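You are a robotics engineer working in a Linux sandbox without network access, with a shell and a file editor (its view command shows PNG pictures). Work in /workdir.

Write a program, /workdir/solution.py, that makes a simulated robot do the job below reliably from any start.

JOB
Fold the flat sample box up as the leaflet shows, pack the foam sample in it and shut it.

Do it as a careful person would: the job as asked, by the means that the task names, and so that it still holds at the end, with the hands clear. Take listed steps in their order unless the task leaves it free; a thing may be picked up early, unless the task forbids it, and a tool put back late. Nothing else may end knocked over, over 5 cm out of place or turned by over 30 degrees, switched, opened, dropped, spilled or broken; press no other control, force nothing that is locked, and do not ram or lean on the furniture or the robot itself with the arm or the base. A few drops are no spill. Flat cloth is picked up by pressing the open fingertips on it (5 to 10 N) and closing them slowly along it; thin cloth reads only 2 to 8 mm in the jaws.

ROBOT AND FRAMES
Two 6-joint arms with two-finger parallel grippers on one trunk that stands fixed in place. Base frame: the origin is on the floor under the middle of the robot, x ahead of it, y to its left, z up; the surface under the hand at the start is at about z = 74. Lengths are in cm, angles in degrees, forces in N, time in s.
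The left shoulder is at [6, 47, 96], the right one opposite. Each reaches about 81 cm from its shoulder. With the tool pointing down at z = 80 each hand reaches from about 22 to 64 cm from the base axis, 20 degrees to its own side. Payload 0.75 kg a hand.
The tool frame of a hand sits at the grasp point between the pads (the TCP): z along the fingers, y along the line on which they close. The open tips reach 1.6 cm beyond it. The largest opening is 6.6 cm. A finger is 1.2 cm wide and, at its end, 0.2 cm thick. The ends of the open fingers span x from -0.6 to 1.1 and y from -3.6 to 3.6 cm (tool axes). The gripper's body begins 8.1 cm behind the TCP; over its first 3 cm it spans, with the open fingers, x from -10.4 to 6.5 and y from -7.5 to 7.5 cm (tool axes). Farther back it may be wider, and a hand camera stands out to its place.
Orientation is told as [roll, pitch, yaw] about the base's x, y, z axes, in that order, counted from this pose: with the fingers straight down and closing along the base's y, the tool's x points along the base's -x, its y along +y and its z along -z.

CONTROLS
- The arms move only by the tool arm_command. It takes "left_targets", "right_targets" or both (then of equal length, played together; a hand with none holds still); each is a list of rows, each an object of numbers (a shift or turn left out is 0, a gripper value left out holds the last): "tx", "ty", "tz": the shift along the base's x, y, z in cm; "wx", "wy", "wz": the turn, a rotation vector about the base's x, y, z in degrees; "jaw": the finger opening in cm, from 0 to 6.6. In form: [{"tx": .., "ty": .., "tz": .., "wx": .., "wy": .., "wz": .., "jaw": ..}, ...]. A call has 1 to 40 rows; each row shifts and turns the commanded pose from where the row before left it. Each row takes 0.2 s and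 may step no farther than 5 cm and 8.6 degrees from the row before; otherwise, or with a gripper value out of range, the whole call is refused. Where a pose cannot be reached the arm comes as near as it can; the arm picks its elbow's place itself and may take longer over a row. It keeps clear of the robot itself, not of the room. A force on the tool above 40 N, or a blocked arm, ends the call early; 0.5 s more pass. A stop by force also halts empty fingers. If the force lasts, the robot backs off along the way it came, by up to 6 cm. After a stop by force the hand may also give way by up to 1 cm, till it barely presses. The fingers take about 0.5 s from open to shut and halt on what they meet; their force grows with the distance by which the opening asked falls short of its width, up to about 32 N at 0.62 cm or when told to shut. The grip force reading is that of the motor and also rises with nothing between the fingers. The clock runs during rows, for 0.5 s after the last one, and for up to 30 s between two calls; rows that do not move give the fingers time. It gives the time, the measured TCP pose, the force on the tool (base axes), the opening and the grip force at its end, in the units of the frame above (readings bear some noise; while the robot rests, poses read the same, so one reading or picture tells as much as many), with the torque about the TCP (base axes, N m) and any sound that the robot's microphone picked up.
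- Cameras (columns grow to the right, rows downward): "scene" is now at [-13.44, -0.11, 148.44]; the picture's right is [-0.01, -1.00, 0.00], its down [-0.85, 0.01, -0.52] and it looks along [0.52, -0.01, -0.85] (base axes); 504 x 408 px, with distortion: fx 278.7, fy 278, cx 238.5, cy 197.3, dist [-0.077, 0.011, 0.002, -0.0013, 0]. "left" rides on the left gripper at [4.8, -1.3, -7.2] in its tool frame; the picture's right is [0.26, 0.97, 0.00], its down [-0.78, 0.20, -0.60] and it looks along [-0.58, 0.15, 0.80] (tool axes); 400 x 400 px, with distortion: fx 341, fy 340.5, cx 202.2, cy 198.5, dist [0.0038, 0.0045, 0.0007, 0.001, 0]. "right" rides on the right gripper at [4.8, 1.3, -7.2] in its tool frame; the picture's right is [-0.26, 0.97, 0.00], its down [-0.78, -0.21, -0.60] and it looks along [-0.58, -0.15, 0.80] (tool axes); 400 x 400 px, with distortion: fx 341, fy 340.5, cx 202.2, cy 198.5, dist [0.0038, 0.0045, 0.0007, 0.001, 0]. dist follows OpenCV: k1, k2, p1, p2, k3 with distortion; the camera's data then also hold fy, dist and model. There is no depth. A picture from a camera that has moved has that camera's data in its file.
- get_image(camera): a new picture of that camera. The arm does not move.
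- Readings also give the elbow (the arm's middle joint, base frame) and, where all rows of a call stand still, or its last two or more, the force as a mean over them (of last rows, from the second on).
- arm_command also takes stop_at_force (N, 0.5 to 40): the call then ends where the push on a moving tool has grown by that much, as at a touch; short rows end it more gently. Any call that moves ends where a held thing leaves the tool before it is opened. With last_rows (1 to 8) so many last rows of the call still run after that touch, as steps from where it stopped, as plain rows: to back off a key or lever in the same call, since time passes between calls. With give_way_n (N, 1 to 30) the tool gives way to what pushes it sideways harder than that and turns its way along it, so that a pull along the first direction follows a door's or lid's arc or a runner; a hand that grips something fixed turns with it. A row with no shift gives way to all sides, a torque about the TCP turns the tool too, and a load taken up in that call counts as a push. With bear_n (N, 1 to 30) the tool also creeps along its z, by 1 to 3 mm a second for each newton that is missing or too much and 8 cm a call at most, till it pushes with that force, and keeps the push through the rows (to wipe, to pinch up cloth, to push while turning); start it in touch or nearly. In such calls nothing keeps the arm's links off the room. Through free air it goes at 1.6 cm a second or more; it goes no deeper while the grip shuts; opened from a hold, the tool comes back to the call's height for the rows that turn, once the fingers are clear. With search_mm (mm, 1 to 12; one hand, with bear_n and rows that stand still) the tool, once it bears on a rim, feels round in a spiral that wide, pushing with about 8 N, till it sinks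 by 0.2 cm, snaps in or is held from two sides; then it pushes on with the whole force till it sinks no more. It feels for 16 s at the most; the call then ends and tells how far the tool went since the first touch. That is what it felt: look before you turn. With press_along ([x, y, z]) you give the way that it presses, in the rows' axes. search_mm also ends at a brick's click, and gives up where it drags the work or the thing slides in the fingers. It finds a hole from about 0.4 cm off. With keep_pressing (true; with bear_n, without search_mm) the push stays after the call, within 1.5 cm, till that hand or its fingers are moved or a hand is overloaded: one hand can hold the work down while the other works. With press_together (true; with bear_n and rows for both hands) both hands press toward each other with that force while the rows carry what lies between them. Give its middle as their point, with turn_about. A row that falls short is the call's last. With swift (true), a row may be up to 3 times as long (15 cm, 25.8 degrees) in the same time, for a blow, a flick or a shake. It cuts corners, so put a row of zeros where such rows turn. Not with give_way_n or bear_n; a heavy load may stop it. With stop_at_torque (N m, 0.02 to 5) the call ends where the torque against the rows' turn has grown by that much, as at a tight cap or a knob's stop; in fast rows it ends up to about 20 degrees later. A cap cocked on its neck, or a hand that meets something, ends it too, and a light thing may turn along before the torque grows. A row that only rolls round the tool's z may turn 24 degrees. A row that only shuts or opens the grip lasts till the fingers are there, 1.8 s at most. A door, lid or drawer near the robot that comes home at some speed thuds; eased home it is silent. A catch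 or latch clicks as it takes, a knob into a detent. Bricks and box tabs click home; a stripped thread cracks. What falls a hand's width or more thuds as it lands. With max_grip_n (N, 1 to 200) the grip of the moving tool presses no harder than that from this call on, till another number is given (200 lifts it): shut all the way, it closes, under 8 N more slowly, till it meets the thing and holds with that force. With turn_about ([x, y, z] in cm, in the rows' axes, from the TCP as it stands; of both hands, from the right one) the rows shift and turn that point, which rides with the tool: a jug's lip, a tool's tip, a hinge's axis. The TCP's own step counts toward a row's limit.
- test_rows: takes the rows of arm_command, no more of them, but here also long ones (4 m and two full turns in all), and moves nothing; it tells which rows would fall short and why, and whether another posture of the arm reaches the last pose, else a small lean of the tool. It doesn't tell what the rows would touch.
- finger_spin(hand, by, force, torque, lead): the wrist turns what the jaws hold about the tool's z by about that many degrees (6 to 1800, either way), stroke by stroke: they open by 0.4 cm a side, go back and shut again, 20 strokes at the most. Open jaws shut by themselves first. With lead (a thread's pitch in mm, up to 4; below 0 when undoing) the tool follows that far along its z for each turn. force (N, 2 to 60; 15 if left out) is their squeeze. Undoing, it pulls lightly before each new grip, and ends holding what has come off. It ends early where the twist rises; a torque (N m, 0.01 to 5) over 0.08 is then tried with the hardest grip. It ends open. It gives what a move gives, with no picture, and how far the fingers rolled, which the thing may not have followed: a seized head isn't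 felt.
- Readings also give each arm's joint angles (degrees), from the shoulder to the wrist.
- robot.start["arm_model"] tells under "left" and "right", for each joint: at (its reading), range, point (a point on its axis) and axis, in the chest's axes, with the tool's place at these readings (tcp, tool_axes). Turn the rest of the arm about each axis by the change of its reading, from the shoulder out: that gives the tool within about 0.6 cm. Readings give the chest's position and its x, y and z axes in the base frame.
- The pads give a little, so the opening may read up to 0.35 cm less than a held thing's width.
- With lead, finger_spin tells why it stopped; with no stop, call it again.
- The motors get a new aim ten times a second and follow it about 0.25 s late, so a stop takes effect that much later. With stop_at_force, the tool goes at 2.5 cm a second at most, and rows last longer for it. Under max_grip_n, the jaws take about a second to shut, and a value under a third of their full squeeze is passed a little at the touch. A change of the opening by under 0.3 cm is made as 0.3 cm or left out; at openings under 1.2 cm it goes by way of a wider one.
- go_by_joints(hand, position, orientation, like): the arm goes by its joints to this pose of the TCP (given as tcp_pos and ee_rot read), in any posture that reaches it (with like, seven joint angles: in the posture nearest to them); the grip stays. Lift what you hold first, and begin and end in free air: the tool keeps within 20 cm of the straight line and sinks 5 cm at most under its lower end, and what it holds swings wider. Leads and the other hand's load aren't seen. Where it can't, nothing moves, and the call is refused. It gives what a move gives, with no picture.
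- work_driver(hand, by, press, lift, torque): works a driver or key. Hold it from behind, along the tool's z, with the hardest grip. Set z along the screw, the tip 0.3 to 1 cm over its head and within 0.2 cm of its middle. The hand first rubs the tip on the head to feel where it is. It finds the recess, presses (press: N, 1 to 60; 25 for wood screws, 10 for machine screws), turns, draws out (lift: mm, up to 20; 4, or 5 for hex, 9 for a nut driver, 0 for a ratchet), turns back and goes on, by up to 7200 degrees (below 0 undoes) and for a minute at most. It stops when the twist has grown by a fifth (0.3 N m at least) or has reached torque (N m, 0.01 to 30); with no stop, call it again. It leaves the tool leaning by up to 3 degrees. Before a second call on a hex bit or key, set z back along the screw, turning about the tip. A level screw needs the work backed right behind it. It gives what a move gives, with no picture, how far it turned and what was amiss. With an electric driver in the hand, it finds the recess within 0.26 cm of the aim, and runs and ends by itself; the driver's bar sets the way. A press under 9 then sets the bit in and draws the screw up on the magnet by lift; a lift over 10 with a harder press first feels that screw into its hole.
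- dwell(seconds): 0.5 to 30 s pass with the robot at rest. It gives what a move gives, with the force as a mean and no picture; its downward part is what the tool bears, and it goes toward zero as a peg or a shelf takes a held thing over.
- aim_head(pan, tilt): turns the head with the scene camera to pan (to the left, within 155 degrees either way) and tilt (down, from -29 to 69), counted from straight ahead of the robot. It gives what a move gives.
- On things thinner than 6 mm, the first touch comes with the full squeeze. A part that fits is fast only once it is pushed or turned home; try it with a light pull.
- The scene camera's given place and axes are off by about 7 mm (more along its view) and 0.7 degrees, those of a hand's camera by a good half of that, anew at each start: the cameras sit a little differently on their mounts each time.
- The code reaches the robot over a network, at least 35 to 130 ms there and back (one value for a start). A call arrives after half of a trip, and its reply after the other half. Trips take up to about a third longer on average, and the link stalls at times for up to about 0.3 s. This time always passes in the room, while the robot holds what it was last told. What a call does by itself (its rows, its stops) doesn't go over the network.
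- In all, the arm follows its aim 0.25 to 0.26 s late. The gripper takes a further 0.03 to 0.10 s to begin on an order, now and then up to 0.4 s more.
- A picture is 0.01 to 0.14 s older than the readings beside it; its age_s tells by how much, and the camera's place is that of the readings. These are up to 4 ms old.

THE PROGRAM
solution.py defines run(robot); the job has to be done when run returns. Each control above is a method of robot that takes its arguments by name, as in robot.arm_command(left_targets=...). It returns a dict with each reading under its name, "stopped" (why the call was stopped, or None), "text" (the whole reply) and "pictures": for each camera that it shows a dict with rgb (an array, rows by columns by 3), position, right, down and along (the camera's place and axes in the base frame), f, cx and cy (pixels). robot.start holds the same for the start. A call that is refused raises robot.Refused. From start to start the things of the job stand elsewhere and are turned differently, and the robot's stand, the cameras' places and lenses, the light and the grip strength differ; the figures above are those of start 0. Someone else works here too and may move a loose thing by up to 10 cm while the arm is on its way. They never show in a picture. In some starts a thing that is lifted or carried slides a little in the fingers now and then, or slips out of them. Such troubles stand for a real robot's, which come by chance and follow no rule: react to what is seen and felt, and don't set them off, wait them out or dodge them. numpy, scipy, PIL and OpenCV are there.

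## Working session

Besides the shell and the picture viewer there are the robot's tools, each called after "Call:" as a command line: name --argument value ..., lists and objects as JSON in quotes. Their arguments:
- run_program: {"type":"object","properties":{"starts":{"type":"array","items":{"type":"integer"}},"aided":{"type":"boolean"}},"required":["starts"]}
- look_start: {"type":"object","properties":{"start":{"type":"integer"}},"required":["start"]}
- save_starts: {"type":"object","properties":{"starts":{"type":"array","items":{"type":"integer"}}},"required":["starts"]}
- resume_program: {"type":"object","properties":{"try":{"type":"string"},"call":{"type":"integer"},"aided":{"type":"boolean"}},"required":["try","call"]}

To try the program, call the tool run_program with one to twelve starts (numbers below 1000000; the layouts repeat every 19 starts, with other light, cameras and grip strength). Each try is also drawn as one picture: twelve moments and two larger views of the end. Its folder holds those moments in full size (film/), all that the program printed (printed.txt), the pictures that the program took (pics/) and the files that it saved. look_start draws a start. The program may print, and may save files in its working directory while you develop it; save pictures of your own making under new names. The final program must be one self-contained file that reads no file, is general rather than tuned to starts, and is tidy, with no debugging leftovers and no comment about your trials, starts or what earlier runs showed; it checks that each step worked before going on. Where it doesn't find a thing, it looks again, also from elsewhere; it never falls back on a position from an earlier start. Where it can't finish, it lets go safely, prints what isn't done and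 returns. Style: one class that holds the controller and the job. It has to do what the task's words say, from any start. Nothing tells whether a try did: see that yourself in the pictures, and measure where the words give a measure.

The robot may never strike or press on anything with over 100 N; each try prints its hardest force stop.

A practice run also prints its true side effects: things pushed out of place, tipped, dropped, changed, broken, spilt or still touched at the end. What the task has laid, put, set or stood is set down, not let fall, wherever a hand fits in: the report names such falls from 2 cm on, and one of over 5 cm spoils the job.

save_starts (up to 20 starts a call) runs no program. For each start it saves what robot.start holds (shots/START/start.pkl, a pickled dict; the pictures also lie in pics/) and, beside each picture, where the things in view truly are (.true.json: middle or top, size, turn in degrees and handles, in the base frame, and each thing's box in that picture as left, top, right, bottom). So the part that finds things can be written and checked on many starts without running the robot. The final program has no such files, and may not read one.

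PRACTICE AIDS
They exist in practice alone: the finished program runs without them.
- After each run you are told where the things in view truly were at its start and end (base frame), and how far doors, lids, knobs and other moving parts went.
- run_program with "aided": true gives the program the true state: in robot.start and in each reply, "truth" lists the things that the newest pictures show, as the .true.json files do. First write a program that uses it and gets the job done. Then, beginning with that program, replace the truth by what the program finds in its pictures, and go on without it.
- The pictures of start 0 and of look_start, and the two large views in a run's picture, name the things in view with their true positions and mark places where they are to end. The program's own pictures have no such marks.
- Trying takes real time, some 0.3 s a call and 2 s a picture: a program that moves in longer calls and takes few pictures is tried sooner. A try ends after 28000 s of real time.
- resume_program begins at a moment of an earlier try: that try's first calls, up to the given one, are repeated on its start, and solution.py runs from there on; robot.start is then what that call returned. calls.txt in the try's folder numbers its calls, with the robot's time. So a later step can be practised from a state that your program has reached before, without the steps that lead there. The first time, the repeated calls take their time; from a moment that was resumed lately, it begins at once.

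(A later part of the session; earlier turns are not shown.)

Call:
run_program --starts '[4,9,13,18]' --aided true

```text
start 4: the program ran to its end; ended at 612 s after 408 calls; force stops 0; side effects: none; picture: runs/066_start4/film.png
truly, at the start (base frame, cm): flat sample box middle [36.2, 4.1, 74.1], turned 10.0 degrees; foam sample middle [36.8, -24.4, 75.7], turned 47.0 degrees; flat sample box inside top [36.2, 4.3, 74.2], turned 10.0 degrees; flat sample box inner wall middle [39.2, -12.8, 74.1], turned to -0.0 degrees (shut 90.0, open 0.0); flat sample box left front ear middle [26.2, -9.5, 74.1], turned to -0.0 degrees (shut 90.0, open 0.0); flat sample box wall top middle [38.7, -10.0, 74.1], turned to -0.0 degrees (shut 90.0, open 0.0); flat sample box front wall middle [38.2, -7.3, 74.1], turned to -0.0 degrees (shut 90.0, open 0.0); flat sample box back wall middle [34.1, 15.5, 74.1], turned to -0.0 degrees (shut 90.0, open 0.0); flat sample box left back ear middle [22.2, 13.3, 74.1], turned to 0.0 degrees (shut 90.0, open 0.0); flat sample box lid middle [32.1, 26.5, 74.1], turned to 0.0 degrees (shut 90.0, open 0.0); flat sample box right back ear middle [46.1, 17.6, 74.1], turned to 0.0 degrees (shut 90.0, open 0.0); flat sample box left side middle [24.2, 2.0, 74.1], turned to 0.0 degrees (shut 90.0, open 0.0); flat sample box left lid wing middle [20.9, 24.9, 74.1], turned to 0.0 degrees (shut 90.0, open 0.0); flat sample box right side middle [48.2, 6.3, 74.1], turned to 0.0 degrees (shut 90.0, open 0.0); flat sample box right front ear middle [50.2, -5.2, 74.1], turned to -0.0 degrees (shut 90.0, open 0.0); flat sample box right lid wing middle [43.2, 28.9, 74.1], turned to 0.0 degrees (shut 90.0, open 0.0)
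truly, at the end (base frame, cm): flat sample box middle [41.6, 10.1, 74.1], turned 11.0 degrees; foam sample middle [36.8, -24.4, 75.7], turned 47.0 degrees; flat sample box inside top [41.6, 10.3, 74.2], turned 11.0 degrees; flat sample box lid flap middle [35.1, 43.1, 74.1], turned to 0.0 degrees (shut 90.0, open 0.0); flat sample box lid middle [37.2, 32.5, 74.1], turned to -0.0 degrees (shut 90.0, open 0.0); flat sample box left lid wing middle [26.0, 30.6, 74.1], turned to 0.0 degrees (shut 90.0, open 0.0); flat sample box right lid wing middle [48.2, 35.0, 74.1], turned to 0.1 degrees (shut 90.0, open 0.0); flat sample box back wall middle [39.4, 21.5, 74.1], turned to 0.0 degrees (shut 90.0, open 0.0); flat sample box left back ear middle [27.5, 19.0, 74.1], turned to 0.5 degrees (shut 90.0, open 0.0); flat sample box right back ear middle [51.3, 23.8, 74.1], turned to 0.4 degrees (shut 90.0, open 0.0); flat sample box left side middle [29.7, 7.8, 74.1], turned to 0.1 degrees (shut 90.0, open 0.0)
truly, parts that move: flat sample box inner wall turns from 90 (shut) to 0 (open) degrees: -0 at the start, -0.2 to 1.2 on the way, 0 at the end; flat sample box left front ear turns from 90 (shut) to 0 (open) degrees: -0 at the start, -0 to 0.6 on the way, 0.4 at the end; flat sample box wall top turns from 90 (shut) to 0 (open) degrees: -0 at the start, -0.1 to 1.4 on the way, -0 at the end; flat sample box front wall turns from 90 (shut) to 0 (open) degrees: -0 at the start, -0.1 to 3 on the way, 0 at the end; flat sample box back wall turns from 90 (shut) to 0 (open) degrees: -0 at the start, -0.5 to 0.1 on the way, 0 at the end; flat sample box left back ear turns from 90 (shut) to 0 (open) degrees: 0 at the start, 0 to 0.5 on the way, 0.5 at the end; flat sample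 box lid turns from 90 (shut) to 0 (open) degrees: 0 at the start, -0.1 to 0.2 on the way, -0 at the end; flat sample box right back ear turns from 90 (shut) to 0 (open) degrees: 0 at the start, 0 to 0.4 on the way, 0.4 at the end

start 9: the program ran to its end; ended at 362 s after 208 calls; force stops 2, the hardest at 40 N; side effects: none; picture: runs/066_start9/film.png
truly, at the start (base frame, cm): flat sample box middle [35.4, 13.5, 74.1], turned 2.0 degrees; foam sample middle [39.8, -20.0, 75.7], turned -135.0 degrees; flat sample box inside top [35.4, 13.6, 74.2], turned 2.0 degrees; flat sample box inner wall middle [36.0, -3.7, 74.1], turned to -0.0 degrees (shut 90.0, open 0.0); flat sample box wall top middle [35.9, -0.9, 74.1], turned to -0.0 degrees (shut 90.0, open 0.0); flat sample box front wall middle [35.8, 1.9, 74.1], turned to -0.0 degrees (shut 90.0, open 0.0); flat sample box left side middle [23.2, 13.1, 74.1], turned to 0.0 degrees (shut 90.0, open 0.0); flat sample box left front ear middle [23.6, 1.5, 74.1], turned to -0.0 degrees (shut 90.0, open 0.0); flat sample box back wall middle [35.0, 25.1, 74.1], turned to -0.0 degrees (shut 90.0, open 0.0); flat sample box left back ear middle [22.9, 24.6, 74.1], turned to 0.0 degrees (shut 90.0, open 0.0); flat sample box right front ear middle [48.0, 2.3, 74.1], turned to -0.0 degrees (shut 90.0, open 0.0); flat sample box right side middle [47.6, 13.9, 74.1], turned to 0.0 degrees (shut 90.0, open 0.0); flat sample box right back ear middle [47.2, 25.4, 74.1], turned to 0.0 degrees (shut 90.0, open 0.0); flat sample box lid middle [34.7, 36.3, 74.1], turned to 0.0 degrees (shut 90.0, open 0.0); flat sample box left lid wing middle [23.4, 36.3, 74.1], turned to 0.0 degrees (shut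 90.0, open 0.0); flat sample box right lid wing middle [46.0, 37.0, 74.1], turned to 0.0 degrees (shut 90.0, open 0.0)
truly, at the end (base frame, cm): flat sample box middle [40.0, 1.5, 74.1], turned 4.0 degrees; foam sample middle [29.2, -34.4, 75.7], turned -90.0 degrees; flat sample box inside top [40.0, 1.7, 74.2], turned 4.0 degrees; flat sample box lid flap middle [37.6, 35.0, 74.1], turned to 0.0 degrees (shut 90.0, open 0.0); flat sample box left lid wing middle [27.0, 23.8, 74.1], turned to 0.1 degrees (shut 90.0, open 0.0); flat sample box lid middle [38.4, 24.3, 74.1], turned to -0.0 degrees (shut 90.0, open 0.0); flat sample box right lid wing middle [49.6, 25.5, 74.1], turned to 0.1 degrees (shut 90.0, open 0.0); flat sample box inner wall middle [41.2, -15.6, 74.2], turned to 0.7 degrees (shut 90.0, open 0.0); flat sample box back wall middle [39.2, 13.1, 74.1], turned to 0.0 degrees (shut 90.0, open 0.0); flat sample box left back ear middle [27.0, 12.1, 74.1], turned to 0.5 degrees (shut 90.0, open 0.0); flat sample box wall top middle [41.0, -12.8, 74.1], turned to 0.6 degrees (shut 90.0, open 0.0); flat sample box left front ear middle [28.7, -10.9, 74.1], turned to 0.1 degrees (shut 90.0, open 0.0); flat sample box front wall middle [40.8, -10.0, 74.1], turned to 0.1 degrees (shut 90.0, open 0.0); leaflet for the sample box middle [64.5, 18.8, 87.3], turned -87.0 degrees
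truly, parts that move: flat sample box inner wall turns from 90 (shut) to 0 (open) degrees: -0 at the start, -0.1 to 2.3 on the way, 0.7 at the end; flat sample box wall top turns from 90 (shut) to 0 (open) degrees: -0 at the start, -0.1 to 2.5 on the way, 0.6 at the end; flat sample box front wall turns from 90 (shut) to 0 (open) degrees: -0 at the start, -0 to 3.2 on the way, 0.1 at the end; flat sample box left side turns from 90 (shut) to 0 (open) degrees: 0 at the start, 0 to 0.5 on the way, 0.5 at the end; flat sample box left front ear turns from 90 (shut) to 0 (open) degrees: -0 at the start, -0 to 0.1 on the way, 0.1 at the end; flat sample box back wall turns from 90 (shut) to 0 (open) degrees: -0 at the start, -0 to 0.1 on the way, 0 at the end; flat sample box left back ear turns from 90 (shut) to 0 (open) degrees: 0 at the start, 0 to 0.5 on the way, 0.5 at the end; flat sample box right front ear turns from 90 (shut) to 0 (open) degrees: -0 at the start, -0 to 0.2 on the way, 0.2 at the end

start 13: the program ran to its end; ended at 702 s after 436 calls; force stops 1, the hardest at 40 N; side effects: none; picture: runs/066_start13/film.png
truly, at the start (base frame, cm): flat sample box middle [40.2, 16.4, 74.1], turned -3.0 degrees; foam sample middle [46.0, -15.2, 75.7], turned 17.0 degrees; flat sample box inside top [40.2, 16.5, 74.2], turned -3.0 degrees; flat sample box inner wall middle [39.5, -0.8, 74.1], turned to -0.0 degrees (shut 90.0, open 0.0); flat sample box wall top middle [39.6, 2.0, 74.1], turned to -0.0 degrees (shut 90.0, open 0.0); flat sample box front wall middle [39.7, 4.8, 74.1], turned to -0.0 degrees (shut 90.0, open 0.0); flat sample box left front ear middle [27.5, 5.3, 74.1], turned to -0.0 degrees (shut 90.0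, open 0.0); flat sample box back wall middle [40.8, 27.9, 74.1], turned to -0.0 degrees (shut 90.0, open 0.0); flat sample box lid middle [41.3, 39.1, 74.1], turned to 0.0 degrees (shut 90.0, open 0.0); flat sample box right back ear middle [52.9, 27.3, 74.1], turned to 0.0 degrees (shut 90.0, open 0.0); flat sample box right lid wing middle [52.6, 39.0, 74.1], turned to 0.0 degrees (shut 90.0, open 0.0); flat sample box right front ear middle [51.9, 4.2, 74.1], turned to -0.0 degrees (shut 90.0, open 0.0); flat sample box left back ear middle [28.6, 28.4, 74.1], turned to 0.0 degrees (shut 90.0, open 0.0); flat sample box left lid wing middle [30.0, 40.0, 74.1], turned to 0.0 degrees (shut 90.0, open 0.0); flat sample box lid flap middle [41.8, 49.9, 74.1], turned to 0.0 degrees (shut 90.0, open 0.0); flat sample box right side middle [52.4, 15.8, 74.1], turned to 0.0 degrees (shut 90.0, open 0.0)
truly, at the end (base frame, cm): flat sample box middle [42.4, 8.6, 74.1], turned -6.0 degrees; foam sample middle [56.1, -25.2, 75.7], turned 90.0 degrees; flat sample box inside top [42.4, 8.7, 74.2], turned -6.0 degrees; flat sample box left lid wing middle [33.4, 32.7, 74.1], turned to 0.1 degrees (shut 90.0, open 0.0); flat sample box lid flap middle [45.7, 42.0, 74.1], turned to 0.0 degrees (shut 90.0, open 0.0); flat sample box lid middle [44.6, 31.3, 74.1], turned to -0.1 degrees (shut 90.0, open 0.0); flat sample box left back ear middle [31.4, 21.2, 74.1], turned to 0.6 degrees (shut 90.0, open 0.0); flat sample box back wall middle [43.6, 20.1, 74.1], turned to 0.1 degrees (shut 90.0, open 0.0); flat sample box right lid wing middle [55.9, 30.5, 74.1], turned to 0.1 degrees (shut 90.0, open 0.0); flat sample box left side middle [30.3, 9.8, 74.1], turned to 0.1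 degrees (shut 90.0, open 0.0); flat sample box inner wall middle [40.8, -8.5, 74.2], turned to 0.6 degrees (shut 90.0, open 0.0); flat sample box right back ear middle [55.7, 18.9, 74.1], turned to 0.4 degrees (shut 90.0, open 0.0)
truly, parts that move: flat sample box inner wall turns from 90 (shut) to 0 (open) degrees: -0 at the start, -0.1 to 1 on the way, 0.6 at the end; flat sample box wall top turns from 90 (shut) to 0 (open) degrees: -0 at the start, -0.1 to 1.2 on the way, 0.5 at the end; flat sample box front wall turns from 90 (shut) to 0 (open) degrees: -0 at the start, -0.1 to 2.6 on the way, 0 at the end; flat sample box left front ear turns from 90 (shut) to 0 (open) degrees: -0 at the start, -0 to 1.4 on the way, 0.4 at the end; flat sample box back wall turns from 90 (shut) to 0 (open) degrees: -0 at the start, -2.1 to 0.2 on the way, 0.1 at the end; flat sample box lid turns from 90 (shut) to 0 (open) degrees: 0 at the start, -0.8 to 0.2 on the way, -0.1 at the end; flat sample box right back ear turns from 90 (shut) to 0 (open) degrees: 0 at the start, 0 to 0.4 on the way, 0.4 at the end; flat sample box right lid wing turns from 90 (shut) to 0 (open) degrees: 0 at the start, 0 to 0.1 on the way, 0.1 at the end

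start 18: the program ran to its end; ended at 442 s after 278 calls; force stops 0; side effects: none; picture: runs/066_start18/film.png
truly, at the start (base frame, cm): flat sample box middle [46.6, 9.0, 74.1], turned 2.0 degrees; foam sample middle [50.0, -20.4, 75.7], turned 99.0 degrees; flat sample box inside top [46.6, 9.1, 74.2], turned 2.0 degrees; flat sample box left side middle [34.4, 8.6, 74.1], turned to 0.0 degrees (shut 90.0, open 0.0); flat sample box inner wall middle [47.1, -8.2, 74.1], turned to -0.0 degrees (shut 90.0, open 0.0); flat sample box left back ear middle [34.1, 20.1, 74.1], turned to 0.0 degrees (shut 90.0, open 0.0); flat sample box left front ear middle [34.8, -3.0, 74.1], turned to -0.0 degrees (shut 90.0, open 0.0); flat sample box wall top middle [47.0, -5.4, 74.1], turned to -0.0 degrees (shut 90.0, open 0.0); flat sample box front wall middle [46.9, -2.6, 74.1], turned to -0.0 degrees (shut 90.0, open 0.0); flat sample box back wall middle [46.3, 20.6, 74.1], turned to -0.0 degrees (shut 90.0, open 0.0); flat sample box left lid wing middle [34.6, 31.8, 74.1], turned to 0.0 degrees (shut 90.0, open 0.0); flat sample box lid middle [46.0, 31.8, 74.1], turned to 0.0 degrees (shut 90.0, open 0.0); flat sample box right side middle [58.8, 9.3, 74.1], turned to 0.0 degrees (shut 90.0, open 0.0); flat sample box right front ear middle [59.1, -2.3, 74.1], turned to -0.0 degrees (shut 90.0, open 0.0); flat sample box right back ear middle [58.4, 20.8, 74.1], turned to 0.0 degrees (shut 90.0, open 0.0); flat sample box right lid wing middle [57.3, 32.4, 74.1], turned to 0.0 degrees (shut 90.0, open 0.0)
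truly, at the end (base frame, cm): flat sample box middle [46.7, 8.8, 74.1], turned 2.0 degrees; foam sample middle [41.1, -22.3, 75.7], turned 90.0 degrees; flat sample box inside top [46.7, 8.9, 74.2], turned 2.0 degrees; flat sample box left lid wing middle [34.6, 31.5, 74.1], turned to 0.0 degrees (shut 90.0, open 0.0); flat sample box lid flap middle [45.5, 42.3, 74.1], turned to 0.0 degrees (shut 90.0, open 0.0); flat sample box lid middle [45.9, 31.5, 74.1], turned to -0.0 degrees (shut 90.0, open 0.0); flat sample box left back ear middle [34.2, 19.8, 74.1], turned to 0.2 degrees (shut 90.0, open 0.0); flat sample box back wall middle [46.3, 20.4, 74.1], turned to 0.0 degrees (shut 90.0, open 0.0); flat sample box right lid wing middle [57.2, 32.3, 74.1], turned to 0.0 degrees (shut 90.0, open 0.0); flat sample box left side middle [34.5, 8.4, 74.1], turned to 0.2 degrees (shut 90.0, open 0.0)
truly, parts that move: flat sample box left side turns from 90 (shut) to 0 (open) degrees: 0 at the start, 0 to 1.4 on the way, 0.2 at the end; flat sample box inner wall turns from 90 (shut) to 0 (open) degrees: -0 at the start, -0 to 0.7 on the way, 0 at the end; flat sample box left back ear turns from 90 (shut) to 0 (open) degrees: 0 at the start, 0 to 0.2 on the way, 0.2 at the end; flat sample box left front ear turns from 90 (shut) to 0 (open) degrees: -0 at the start, -0 to 0.1 on the way, 0.1 at the end; flat sample box wall top turns from 90 (shut) to 0 (open) degrees: -0 at the start, -0.1 to 0.9 on the way, -0 at the end; flat sample box front wall turns from 90 (shut) to 0 (open) degrees: -0 at the start, -0 to 2.4 on the way, 0 at the end; flat sample box back wall turns from 90 (shut) to 0 (open) degrees: -0 at the start, -0 to 0.1 on the way, 0 at the end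; flat sample box left lid wing turns from 90 (shut) to 0 (open) degrees: 0 at the start, 0 to 0 on the way, 0 at the end
```

```bash
cd /workdir; ls; wc -l src/*.py dev/*.py; cat src/a_head.py
```

```text
__pycache__
dev
mk.sh
o.sh
pics
runs
shots
solution.py
src
start0
t.sh
v.sh
   189 src/a_head.py
   254 src/b_arm.py
   458 src/c_eye.py
   450 src/d_hand.py
   352 src/e_job.py
     4 src/z_run.py
    12 dev/an.py
    71 dev/ba.py
    64 dev/base.py
    33 dev/cal.py
     8 dev/ed.py
    32 dev/fing.py
    53 dev/flat.py
    97 dev/harness.py
    26 dev/kin.py
    15 dev/lay.py
    12 dev/mont.py
    23 dev/off.py
    51 dev/pics.py
    50 dev/plan.py
    23 dev/track.py
    24 dev/util.py
    15 dev/vw.py
    44 dev/y1.py
    37 dev/y2.py
  2397 total
"""Folds the flat sample box as its leaflet shows, packs the foam sample in it and shuts it.

Lengths are in cm and angles in degrees. Poses are 4 x 4 matrices. The box's frame lies on the
table under the middle of its floor, with y toward the lid and x toward the far side wall.
"""
import itertools
import re

import cv2
import numpy as np
from scipy.ndimage import distance_transform_edt, map_coordinates
from scipy.optimize import least_squares
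from scipy.spatial.transform import Rotation

HANDS = ('left', 'right')
SIGN = {'left': 1, 'right': -1}
OTHER = {'left': 'right', 'right': 'left'}
TABLE = 74.0
OPEN = 6.6
CARD = 0.16

# The arms: play in each joint, and sag for each cm by which the hand's weight levers on it.
PLAY = np.array([0.16, 1.2, 0.4, 0.22, 0.22, 0.19])
SAG = np.array([0.0, 0.028, 0.013, 0.06, 0.017, 0.0])
# The middle of a fingertip's edge, and balls (x, y, z, radius) round the gripper's body, in tool axes.
TIP = np.array([0.3, 0.0, 1.6])
BODY = np.array([(0, -5.2, -9.6, 2.7), (0, -1.8, -9.6, 2.7), (0, 1.8, -9.6, 2.7), (0, 5.2, -9.6, 2.7),
                 (5.2, 0, -7.8, 2.2), (-7.8, 0, -11.5, 3.0), (-4, 0, -12.5, 2.5),
                 (0, 0, -13.5, 3.5), (0, 0, -17, 3.5), (0, 0, -20, 3.6)])
# The front edge and the top of the robot's own platform.
PLATFORM = (17.0, 83.5)
# The table's depth and width, the leaflet's width and height, and the foam's length, width and
# height with the height of its base and the width of its ridge.
TABLE_TOP = (61, 122)
LEAFLET = (42, 27)
FOAM = (11.0, 5.6, 3.4, 2.0, 1.8)
# The colours of the card, the table and all grey things under white light.
COLOURS = np.array([(1.14, 1, 0.755), (0.77, 1, 0.81), (1, 1, 1)])
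# The points of a plan view of the table.
PLAN = np.dstack(np.meshgrid(np.arange(0, 100, 0.5), np.arange(-70, 85, 0.5), [TABLE], indexing='ij'))

# The cut of the card. For each panel: its parent, a point on its crease, the direction in which
# it leads away from that crease, and its outline, all as the card lies flat.
PANELS = {
    'floor': (None, (0, 0), (0, 1), [(-9.62, -9.05), (9.62, -9.05), (9.62, 8.85), (-9.62, 8.85)]),
    'front': ('floor', (0, -9.05), (0, -1), [(-9.65, -14.3), (9.65, -14.3), (9.65, -9.05), (-9.65, -9.05)]),
    'top': ('front', (0, -14.3), (0, -1), [(-9.38, -14.8), (9.38, -14.8), (9.38, -14.3), (-9.38, -14.3)]),
    'inner': ('top', (0, -14.8), (0, -1), [(-9.07, -19.85), (9.07, -19.85), (9.38, -14.8), (-9.38, -14.8)]),
    'back': ('floor', (0, 8.85), (0, 1), [(-9.6, 8.85), (9.6, 8.85), (9.6, 14.0), (-9.6, 14.0)]),
    'lid': ('back', (0, 14.0), (0, 1), [(-9.25, 14.0), (9.25, 14.0), (9.25, 31.15), (-9.25, 31.15)]),
    'flap': ('lid', (0, 31.15), (0, 1), [(-8.85, 31.15), (8.85, 31.15), (7.65, 35.58), (-7.65, 35.58)]),
}
for _end, _s in (('far', 1), ('near', -1)):
    for _name, _parent, _at, _way, _outline in (
            ('side', 'floor', (9.62, 0), (1, 0), [(9.62, -8.85), (14.78, -8.85), (14.78, 8.62), (9.62, 8.62)]),
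            ('front ear', f'{_end} side', (12, -8.85), (0, -1),
             [(9.81, -14.9), (13.62, -14.9), (14.64, -12.88), (14.64, -8.85), (9.81, -8.85)]),
            ('back ear', f'{_end} side', (12, 8.62), (0, 1),
             [(9.81, 8.62), (14.64, 8.62), (14.64, 12.2), (13.64, 14.23), (9.81, 14.23)]),
            ('wing', 'lid', (9.25, 22), (1, 0), [(9.25, 14.42), (9.9, 14.5), (10.81, 14.95), (12.17, 16.41),
                                                 (13.74, 19.27), (13.74, 28.88), (9.25, 30.65)])):
        PANELS[f'{_end} {_name}'] = (_parent, (_s * _at[0], _at[1]), (_s * _way[0], _way[1]),
                                     [(_s * x, y) for x, y in _outline[::_s]])
NAMES = list(PANELS)
SIDES, WINGS = ('far side', 'near side'), ('far wing', 'near wing')
EARS = ('near back ear', 'far back ear', 'near front ear', 'far front ear')
WIDTH = {'far side': 5.16, 'near side': 5.16, 'inner': 5.05}
# Where along the front wall the right hand works on it.
PINCH = 4.5
# The place (x, y, yaw) at which both arms reach the box best, and how far apart two places count.
BENCH, YARDSTICK = np.array([36.0, 2.0, 3.0]), (1, 1, 0.4)
# Room (cm, or thirds of a joint's degrees) with which the box is left where it is, and beyond which more is no better.
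ENOUGH, AMPLE = 2.0, 3.5


def unit(v):
    v = np.asarray(v, float)
    return v / np.linalg.norm(v, axis=-1, keepdims=True)


def pose(at=(0, 0, 0), turn=(0, 0, 0)):
    """The pose with this place and this rotation vector."""
    T = np.eye(4)
    T[:3, :3] = cv2.Rodrigues(np.radians(np.asarray(turn, float)))[0]
    T[:3, 3] = at
    return T


def level(place):
    """The pose on the table at (x, y, yaw)."""
    return pose((*place[:2], TABLE), (0, 0, place[2]))


def place_of(T):
    return np.r_[T[:2, 3], np.degrees(np.arctan2(T[1, 0], T[0, 0]))]


def inverse(T):
    return np.linalg.inv(T)


def carry(T, points):
    return np.asarray(points, float) @ T[:3, :3].T + T[:3, 3]


def turn_of(R):
    return Rotation.from_matrix(R[..., :3, :3]).as_rotvec(degrees=True)


def spin(axis, angles):
    """Rotation matrices about the y (1) or z (2) axis."""
    c, s = np.cos(np.radians(angles)), np.sin(np.radians(angles))
    i, j = (axis + 1) % 3, (axis + 2) % 3
    R = np.zeros(np.shape(angles) + (3, 3))
    R[..., axis, axis] = 1
    R[..., i, i], R[..., j, j], R[..., i, j], R[..., j, i] = c, c, -s, s
    return R


def sin(a):
    return np.sin(np.radians(a))


def cos(a):
    return np.cos(np.radians(a))


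def heading(a):
    """The direction at this angle in a crease's frame."""
    return np.array([cos(a), 0, sin(a)])


def within(frame, way):
    return [(frame @ T, jaw) for T, jaw in way]


def rectangle(length, width):
    return np.array([(-1, -1), (1, -1), (1, 1), (-1, 1)]) * (length, width) / 2


def climb(score, x, steps, levels):
    """The best score near x and where it is, found along each axis in turn with ever shorter steps."""
    x = np.array(x, float)
    best = score(x)
    for moves in np.diag(steps) / 2.0 ** np.arange(levels)[:, None, None]:
        for _ in range(4):
            before = best
            for move in moves:
                for step in (move, -move):
                    start = best
                    while (value := score(x + step)) > best:
                        best, x = value, x + step
                    if best > start:
                        break
            if best == before:
                break
    return best, x


class Stuck(Exception):
    """A step could not be carried out."""


class BoxPacker:
    """The controller of the two arms, their eyes and the job."""

    def __init__(self, robot):
        self.robot = robot
        self.links, self.limits = {}, {}
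        self.q, self.aim, self.slack, self.bias, self.goal = {}, {}, {}, {}, {}
        self.jaw = dict.fromkeys(HANDS, OPEN)
        # For the hands that bear on something: by how many degrees the shoulder is aimed too low.
        self.pressing = {}
        self.carrying = set()
        self.flip = dict.fromkeys(HANDS, 0)
        # Corrections: for each camera its turn and shift on its mount, for each arm its joints' offsets.
        self.mount = {name: np.zeros(6) for name in HANDS + ('scene',)}
        self.offset = {h: np.zeros(6) for h in HANDS}
        self.sightings, self.backdrop, self.hues = [], {}, {}
        self.box = None
        self.fold = dict.fromkeys(NAMES, 0.0)
        self.table = self.leaflet = self.foam = None
        self.head, self.clicks, self.packed = None, 0, False
        self.reading = robot.start
        for h in HANDS:
            self.measure_arm(h, robot.start)
            self.restart_arm(h)
        self.cut_edges()
```

```bash
cd /workdir; cat src/b_arm.py
```

```text
    # ------------------------------------------------------------------ kinematics

    def measure_arm(self, h, start):
        model, joints = start['arm_model'][h], [0, 1, 3, 4, 5, 6]
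        points = np.array(model['point'])[joints]
        upper, fore, hand = np.diff([points[1], points[2], points[4], model['tcp']], axis=0)
        lean = np.degrees(np.arccos(unit(upper)[2])) - model['at'][1]
        self.links[h] = (points[1] + start['chest position'], *np.linalg.norm([upper, fore, hand], axis=1), lean)
        self.limits[h] = np.array(model['range'])[joints].T

    def chain(self, h, q):
        """The tool's poses, and the places of shoulder, elbow and wrist, at these joint angles."""
        shoulder, upper, fore, hand, lean = self.links[h]
        q, s = np.asarray(q, float), -SIGN[h]
        pan = spin(2, s * q[..., 0])
        elbow = shoulder + upper * (pan @ spin(1, q[..., 1] + lean))[..., 2]
        forearm = pan @ spin(1, q[..., 1] + q[..., 2])
        wrist = elbow + fore * forearm[..., 2]
        T = np.zeros(q.shape[:-1] + (4, 4))
        T[..., :3, :3] = forearm @ spin(2, s * q[..., 3]) @ spin(1, q[..., 4]) @ spin(2, s * q[..., 5])
        T[..., :3, 3] = wrist + hand * T[..., :3, 2]
        T[..., 3, 3] = 1
        return T, shoulder, elbow, wrist

    def fk(self, h, q):
        return self.chain(h, q)[0]

    def ik(self, h, T):
        """Joint angles for these poses, elbow up and wrist bent down; an arm too short is stretched."""
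        shoulder, upper, fore, hand, lean = self.links[h]
        T, s = np.asarray(T), -SIGN[h]
        w = T[..., :3, 3] - hand * T[..., :3, 2] - shoulder
        pan = np.degrees(np.arctan2(w[..., 1], w[..., 0]))
        bend = np.degrees(np.arccos(np.clip(((w * w).sum(-1) - upper ** 2 - fore ** 2) / (2 * upper * fore), -1, 1)))
        lift = np.degrees(np.arctan2(np.hypot(w[..., 0], w[..., 1]), w[..., 2])
                          - np.arctan2(fore * sin(bend), upper + fore * cos(bend)))
        W = np.swapaxes(spin(2, pan) @ spin(1, lift + bend), -1, -2) @ T[..., :3, :3]
        wrist = np.degrees([s * np.arctan2(W[..., 1, 2], W[..., 0, 2]), np.arccos(np.clip(W[..., 2, 2], -1, 1)),
                            s * np.arctan2(W[..., 2, 1], -W[..., 2, 0])])
        return np.stack([s * pan, lift - lean, bend + lean, *wrist], -1)

    def leeway(self, h, q):
        """How many degrees a run of joint angles keeps from the limits, a stretched arm and a straight wrist."""
        q = np.atleast_2d(q)
        low, high = self.limits[h] + self.offset[h]
        room = min((q - low).min(), (high - q).min(), q[:, 2].min() - 28, q[:, 4].min() - 12)
        return -90 if len(q) > 1 and np.abs(np.diff(q, axis=0)).max() > 120 else room

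    def tool(self, h):
        """Where the tool truly is."""
        return self.fk(h, self.q[h] + self.offset[h])

    def sag(self, h, q):
        T, shoulder, elbow, wrist = self.chain(h, q)
        across = spin(2, -SIGN[h] * q[0])[:, 1]
        forearm = unit(wrist - elbow)
        axes = [across, across, across, -SIGN[h] * forearm, unit(np.cross(forearm, T[:3, 2])), across]
        weight = carry(T, (0, 0, -11))
        levers = np.cross(axes, weight - np.array([shoulder, shoulder, elbow, wrist, wrist, wrist]))
        return -SAG * levers[:, 2]

    # ------------------------------------------------------------------ motion

    def read_joints(self, h):
        r = self.reading
        T = pose(r[f'{h}_tcp_pos'])
        T[:3, :3] = Rotation.from_euler('xyz', r[f'{h}_ee_rot'], degrees=True).as_matrix() * [-1, 1, -1]
        T[:3, :3] = np.array(r['chest axes']) @ T[:3, :3]
        T[:3, 3] = np.array(r['chest axes']) @ T[:3, 3]
        coarse = np.array(r[f'{h}_joint angles'])[[0, 1, 3, 4, 5, 6]]
        return coarse + np.clip(self.ik(h, T) - coarse, -0.05, 0.05)

    def restart_arm(self, h):
        """Takes up an arm's state from its readings alone."""
        self.q[h] = self.read_joints(h)
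        self.aim[h] = self.q[h] - self.sag(h, self.q[h])
        self.slack[h], self.bias[h] = np.zeros(6), np.zeros(6)
        self.goal[h] = self.q[h] + self.offset[h]

    def rows_for(self, h, steps):
        """For each step the rows that bring the joints there in spite of their play and sag, and how far they go."""
        rows, at, went = [], self.q[h].copy(), np.zeros(6)
        for goal, jaw in steps:
            change = goal - self.offset[h] - at
            moves = np.abs(change) > 0.06
            went = np.where(moves, np.where(went * change > 0, went, 0) + change, went)
            at = np.where(moves, at + change, at)
            self.slack[h] = np.where(moves, PLAY * np.sign(change), self.slack[h])
            if self.pressing.get(h):
                self.slack[h][1] = PLAY[1]
            aim = at + self.slack[h] - self.sag(h, at) - self.bias[h]
            aim[1] += self.pressing.get(h, 0)
            old, new = self.fk(h, [self.aim[h], aim])
            step = np.r_[new[:3, 3] - old[:3, 3], turn_of(new[:3, :3] @ old[:3, :3].T)]
            parts = int(max(np.linalg.norm(step[:3]) / 4.95, np.linalg.norm(step[3:]) / 8.5)) + 1
            row = dict(zip(('tx', 'ty', 'tz', 'wx', 'wy', 'wz'), map(float, step / parts)))
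            if jaw != self.jaw[h]:
                row['jaw'] = float(jaw)
            rows.append([row] * parts)
            self.aim[h], self.goal[h], self.jaw[h] = aim, goal, jaw
        return rows, went

    def play(self, h, steps, **options):
        """Plays a list of (joint angles, jaw), and learns from where the joints end."""
        done = 0
        while done < len(steps):
            groups, went = self.rows_for(h, steps[done:done + 32])
            rows, owners = sum(groups, []), np.repeat(done + np.arange(len(groups)), [len(g) for g in groups])
            done += len(groups)
            for i in range(0, len(rows), 40):
                try:
                    reply = self.robot.arm_command(**{f'{h}_targets': rows[i:i + 40]}, **options)
                except self.robot.Refused as refusal:
                    self.restart_arm(h)
                    raise Stuck(f'a move was refused: {refusal}') from None
                self.note(reply, h if i + 40 >= len(rows) else None, went)
                trouble = reply['stopped'] or ('short by' in reply['text'] and 'out of reach')
                if not trouble:
                    continue
                self.restart_arm(h)
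                if 'force' in trouble:
                    self.restart_arm(OTHER[h])
                if 'left the tool' not in trouble or h in self.carrying:
                    raise Stuck(f'a move ended early: {trouble}')
                # Jaws that only brushed or squashed something: the move goes on.
                done = owners[i + int(re.search(r'stopped in row (\d+)', reply['text'])[1]) - 1]
                self.jaw[h] = None
                break

    def note(self, reading, moved=None, went=0):
        self.reading = reading
        self.clicks += ' '.join(re.findall('heard: (.*)', reading['text'])).count('click')
        for h in HANDS:
            self.q[h] = self.read_joints(h)
            if h == moved or h not in self.pressing:
                behind = self.aim[h] + self.sag(h, self.q[h]) + self.bias[h] - self.q[h]
                sliding = (np.abs(went) > 0.4) & (h == moved)
                self.slack[h] = np.where(sliding, self.slack[h], np.clip(behind, -PLAY, PLAY))
                if h == moved and h not in self.pressing:
                    self.bias[h] = np.clip(self.bias[h] + self.slack[h] - behind, -1.2, 1.2)

    def dwell(self, seconds):
        self.note(self.robot.dwell(seconds=seconds))

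    def line(self, h, way, step, start=None):
        """The steps along straight lines through the (pose, jaw) of this way."""
        T, jaw = start or (self.fk(h, self.goal[h]), self.jaw[h])
        poses, jaws = [], []
        for U, opening in way:
            shift, turn = U[:3, 3] - T[:3, 3], turn_of(U[:3, :3] @ T[:3, :3].T)
            count = int(max(np.linalg.norm(shift) / step, np.linalg.norm(turn) / 6)) + 1
            for f in np.arange(1, count + 1) / count:
                poses.append(pose(T[:3, 3] + f * shift, f * turn) @ pose(turn=turn_of(T)))
                jaws.append(opening if f == 1 else jaw + f * (opening - jaw))
            T, jaw = U, opening
        return list(zip(self.ik(h, poses), jaws))

    def move(self, h, way, step=1.5, **options):
        """Moves a hand along a way: a list of (pose, jaw)."""
        self.play(h, self.line(h, way, step), **options)

    def miss(self, h):
        """By how much the fingertips fall short of where they were sent."""
        return carry(self.fk(h, self.goal[h]), TIP) - carry(self.tool(h), TIP)

    def settle(self, h, within=0.13):
        for _ in range(3):
            if np.linalg.norm(self.miss(h)) > within:
                self.play(h, [(self.goal[h], self.jaw[h])])

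    # ------------------------------------------------------------------ keeping clear

    def balls(self, h, q, jaw):
        """Centres and radii of balls that cover the fingers (the first eight), the gripper and the arm."""
        T, shoulder, elbow, wrist = self.chain(h, np.atleast_2d(q))
        fingers = [(TIP[0], s * (jaw / 2 + 0.1 + 0.17 * d), TIP[2] - d, 0.4 + 0.26 * d)
                   for d in (0.5, 2, 4, 6.5) for s in (1, -1)]
        local = np.r_[fingers, BODY]
        hand = local[:, :3] @ np.swapaxes(T[:, :3, :3], 1, 2) + T[:, None, :3, 3]
        arm = [wrist + f * (elbow - wrist) for f in (0.17, 0.35, 0.55, 0.78, 1)] + [(elbow + shoulder) / 2]
        return np.concatenate([hand, np.stack(arm, 1)], 1), np.r_[local[:, 3], [3.8] * len(arm)]

    def room(self, h, q, jaw=OPEN, other=None, transit=False):
        """The least gap to the furniture and the other arm; in transit also to the box and the foam."""
        centres, radii = self.balls(h, q, jaw)
        x, z = centres[..., 0], centres[..., 2]
        gaps = [np.hypot(np.maximum(x - PLATFORM[0], 0), np.maximum(z - PLATFORM[1], 0)) - radii,
                (z - TABLE - radii)[:, 0 if transit else 8:]]
        gaps.append(self.leaflet_gap(centres) - radii)
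        if not transit:
            gaps.append(self.on_table(centres[:, :2][z[:, :2] < TABLE + 0.8]) + 1)
        if other is not False:
            theirs, sizes = self.balls(OTHER[h], self.goal[OTHER[h]] if other is None else other, OPEN)
            gaps.append(np.linalg.norm(centres[:, :, None] - theirs[:, None], axis=-1) - radii[:, None] - sizes)
        if transit and self.box is not None:
            things = self.standing_points()
            gaps.append(np.linalg.norm(centres[:, :18, None] - things, axis=-1) - radii[:18, None])
        return min(g.min(initial=99) for g in gaps)

    def leaflet_gap(self, points):
        """How far these points are from the leaflet, which leans back on its stand."""
        if self.leaflet is None:
            return np.full(np.shape(points)[:-1], 99.0)
        u, v, w = np.moveaxis(carry(inverse(self.leaflet), points), -1, 0)
        beyond = np.array([w * sin(15) - u * cos(15), np.abs(v) - LEAFLET[0] / 2, w - LEAFLET[1]])
        return np.linalg.norm(np.maximum(beyond, 0), axis=0) + np.minimum(beyond.max(0), 0)

    def standing_points(self):
        points = self.edge_points(self.box, self.fold)[0][::2]
        points = points[points[:, 2] > TABLE + 1]
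        if self.foam is not None:
            top = list(itertools.product(np.linspace(-5.5, 5.5, 6), (-2.8, 0, 2.8), [3.4]))
            points = np.r_[points, carry(self.foam, top)]
        return points

    def sweep(self, points):
        """Joint angles along straight lines in joint space, in steps that fit a row."""
        steps = []
            count = int(np.linalg.norm((b - a) * [2.2, 2.2, 1.5, 1, 1.1, 1]) / 7) + 1
            steps += list(a + (b - a) * (np.arange(1, count + 1) / count)[:, None])
        return np.array(steps)

    def home(self, h):
        """Joint angles with the hand drawn back to its own side, out of the scene camera's view of the box."""
        return self.ik(h, pose((31, SIGN[h] * 40, 104), (0, 180, 0)))

    def route(self, h, q):
        """A way through free air to these joint angles, over the top or by way of home if need be."""
        def raised(p, by):
            T = self.fk(h, p)
            T[:3, 3] += by * unit([0, 0, 1] - T[:3, 2])
            return self.ik(h, T)

        start = self.goal[h]
        need = min(2.0, self.room(h, start, self.jaw[h], transit=True), self.room(h, q, self.jaw[h], transit=True))
        vias = [[]] + [[raised(start, by), raised(q, by)] for by in (4, 9, 16)]
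        vias += [[raised(start, by), self.home(h), raised(q, by)] for by in (5, 12)]
        best = None
        for via in vias:
            steps = self.sweep([start, *via, q])
            gap = min(self.room(h, steps, self.jaw[h], transit=True),
                      self.leeway(h, via) + 8 if via else 99)
            if gap > need - 0.3:
                return steps
            if best is None or gap > best[0]:
                best = gap, steps
        if best[0] < min(0, need - 1):
            raise Stuck(f'the {h} hand finds no free way')
        return best[1]

    def travel(self, h, q, jaw=None):
        self.play(h, [(p, self.jaw[h] if jaw is None else jaw) for p in self.route(h, q)])
```

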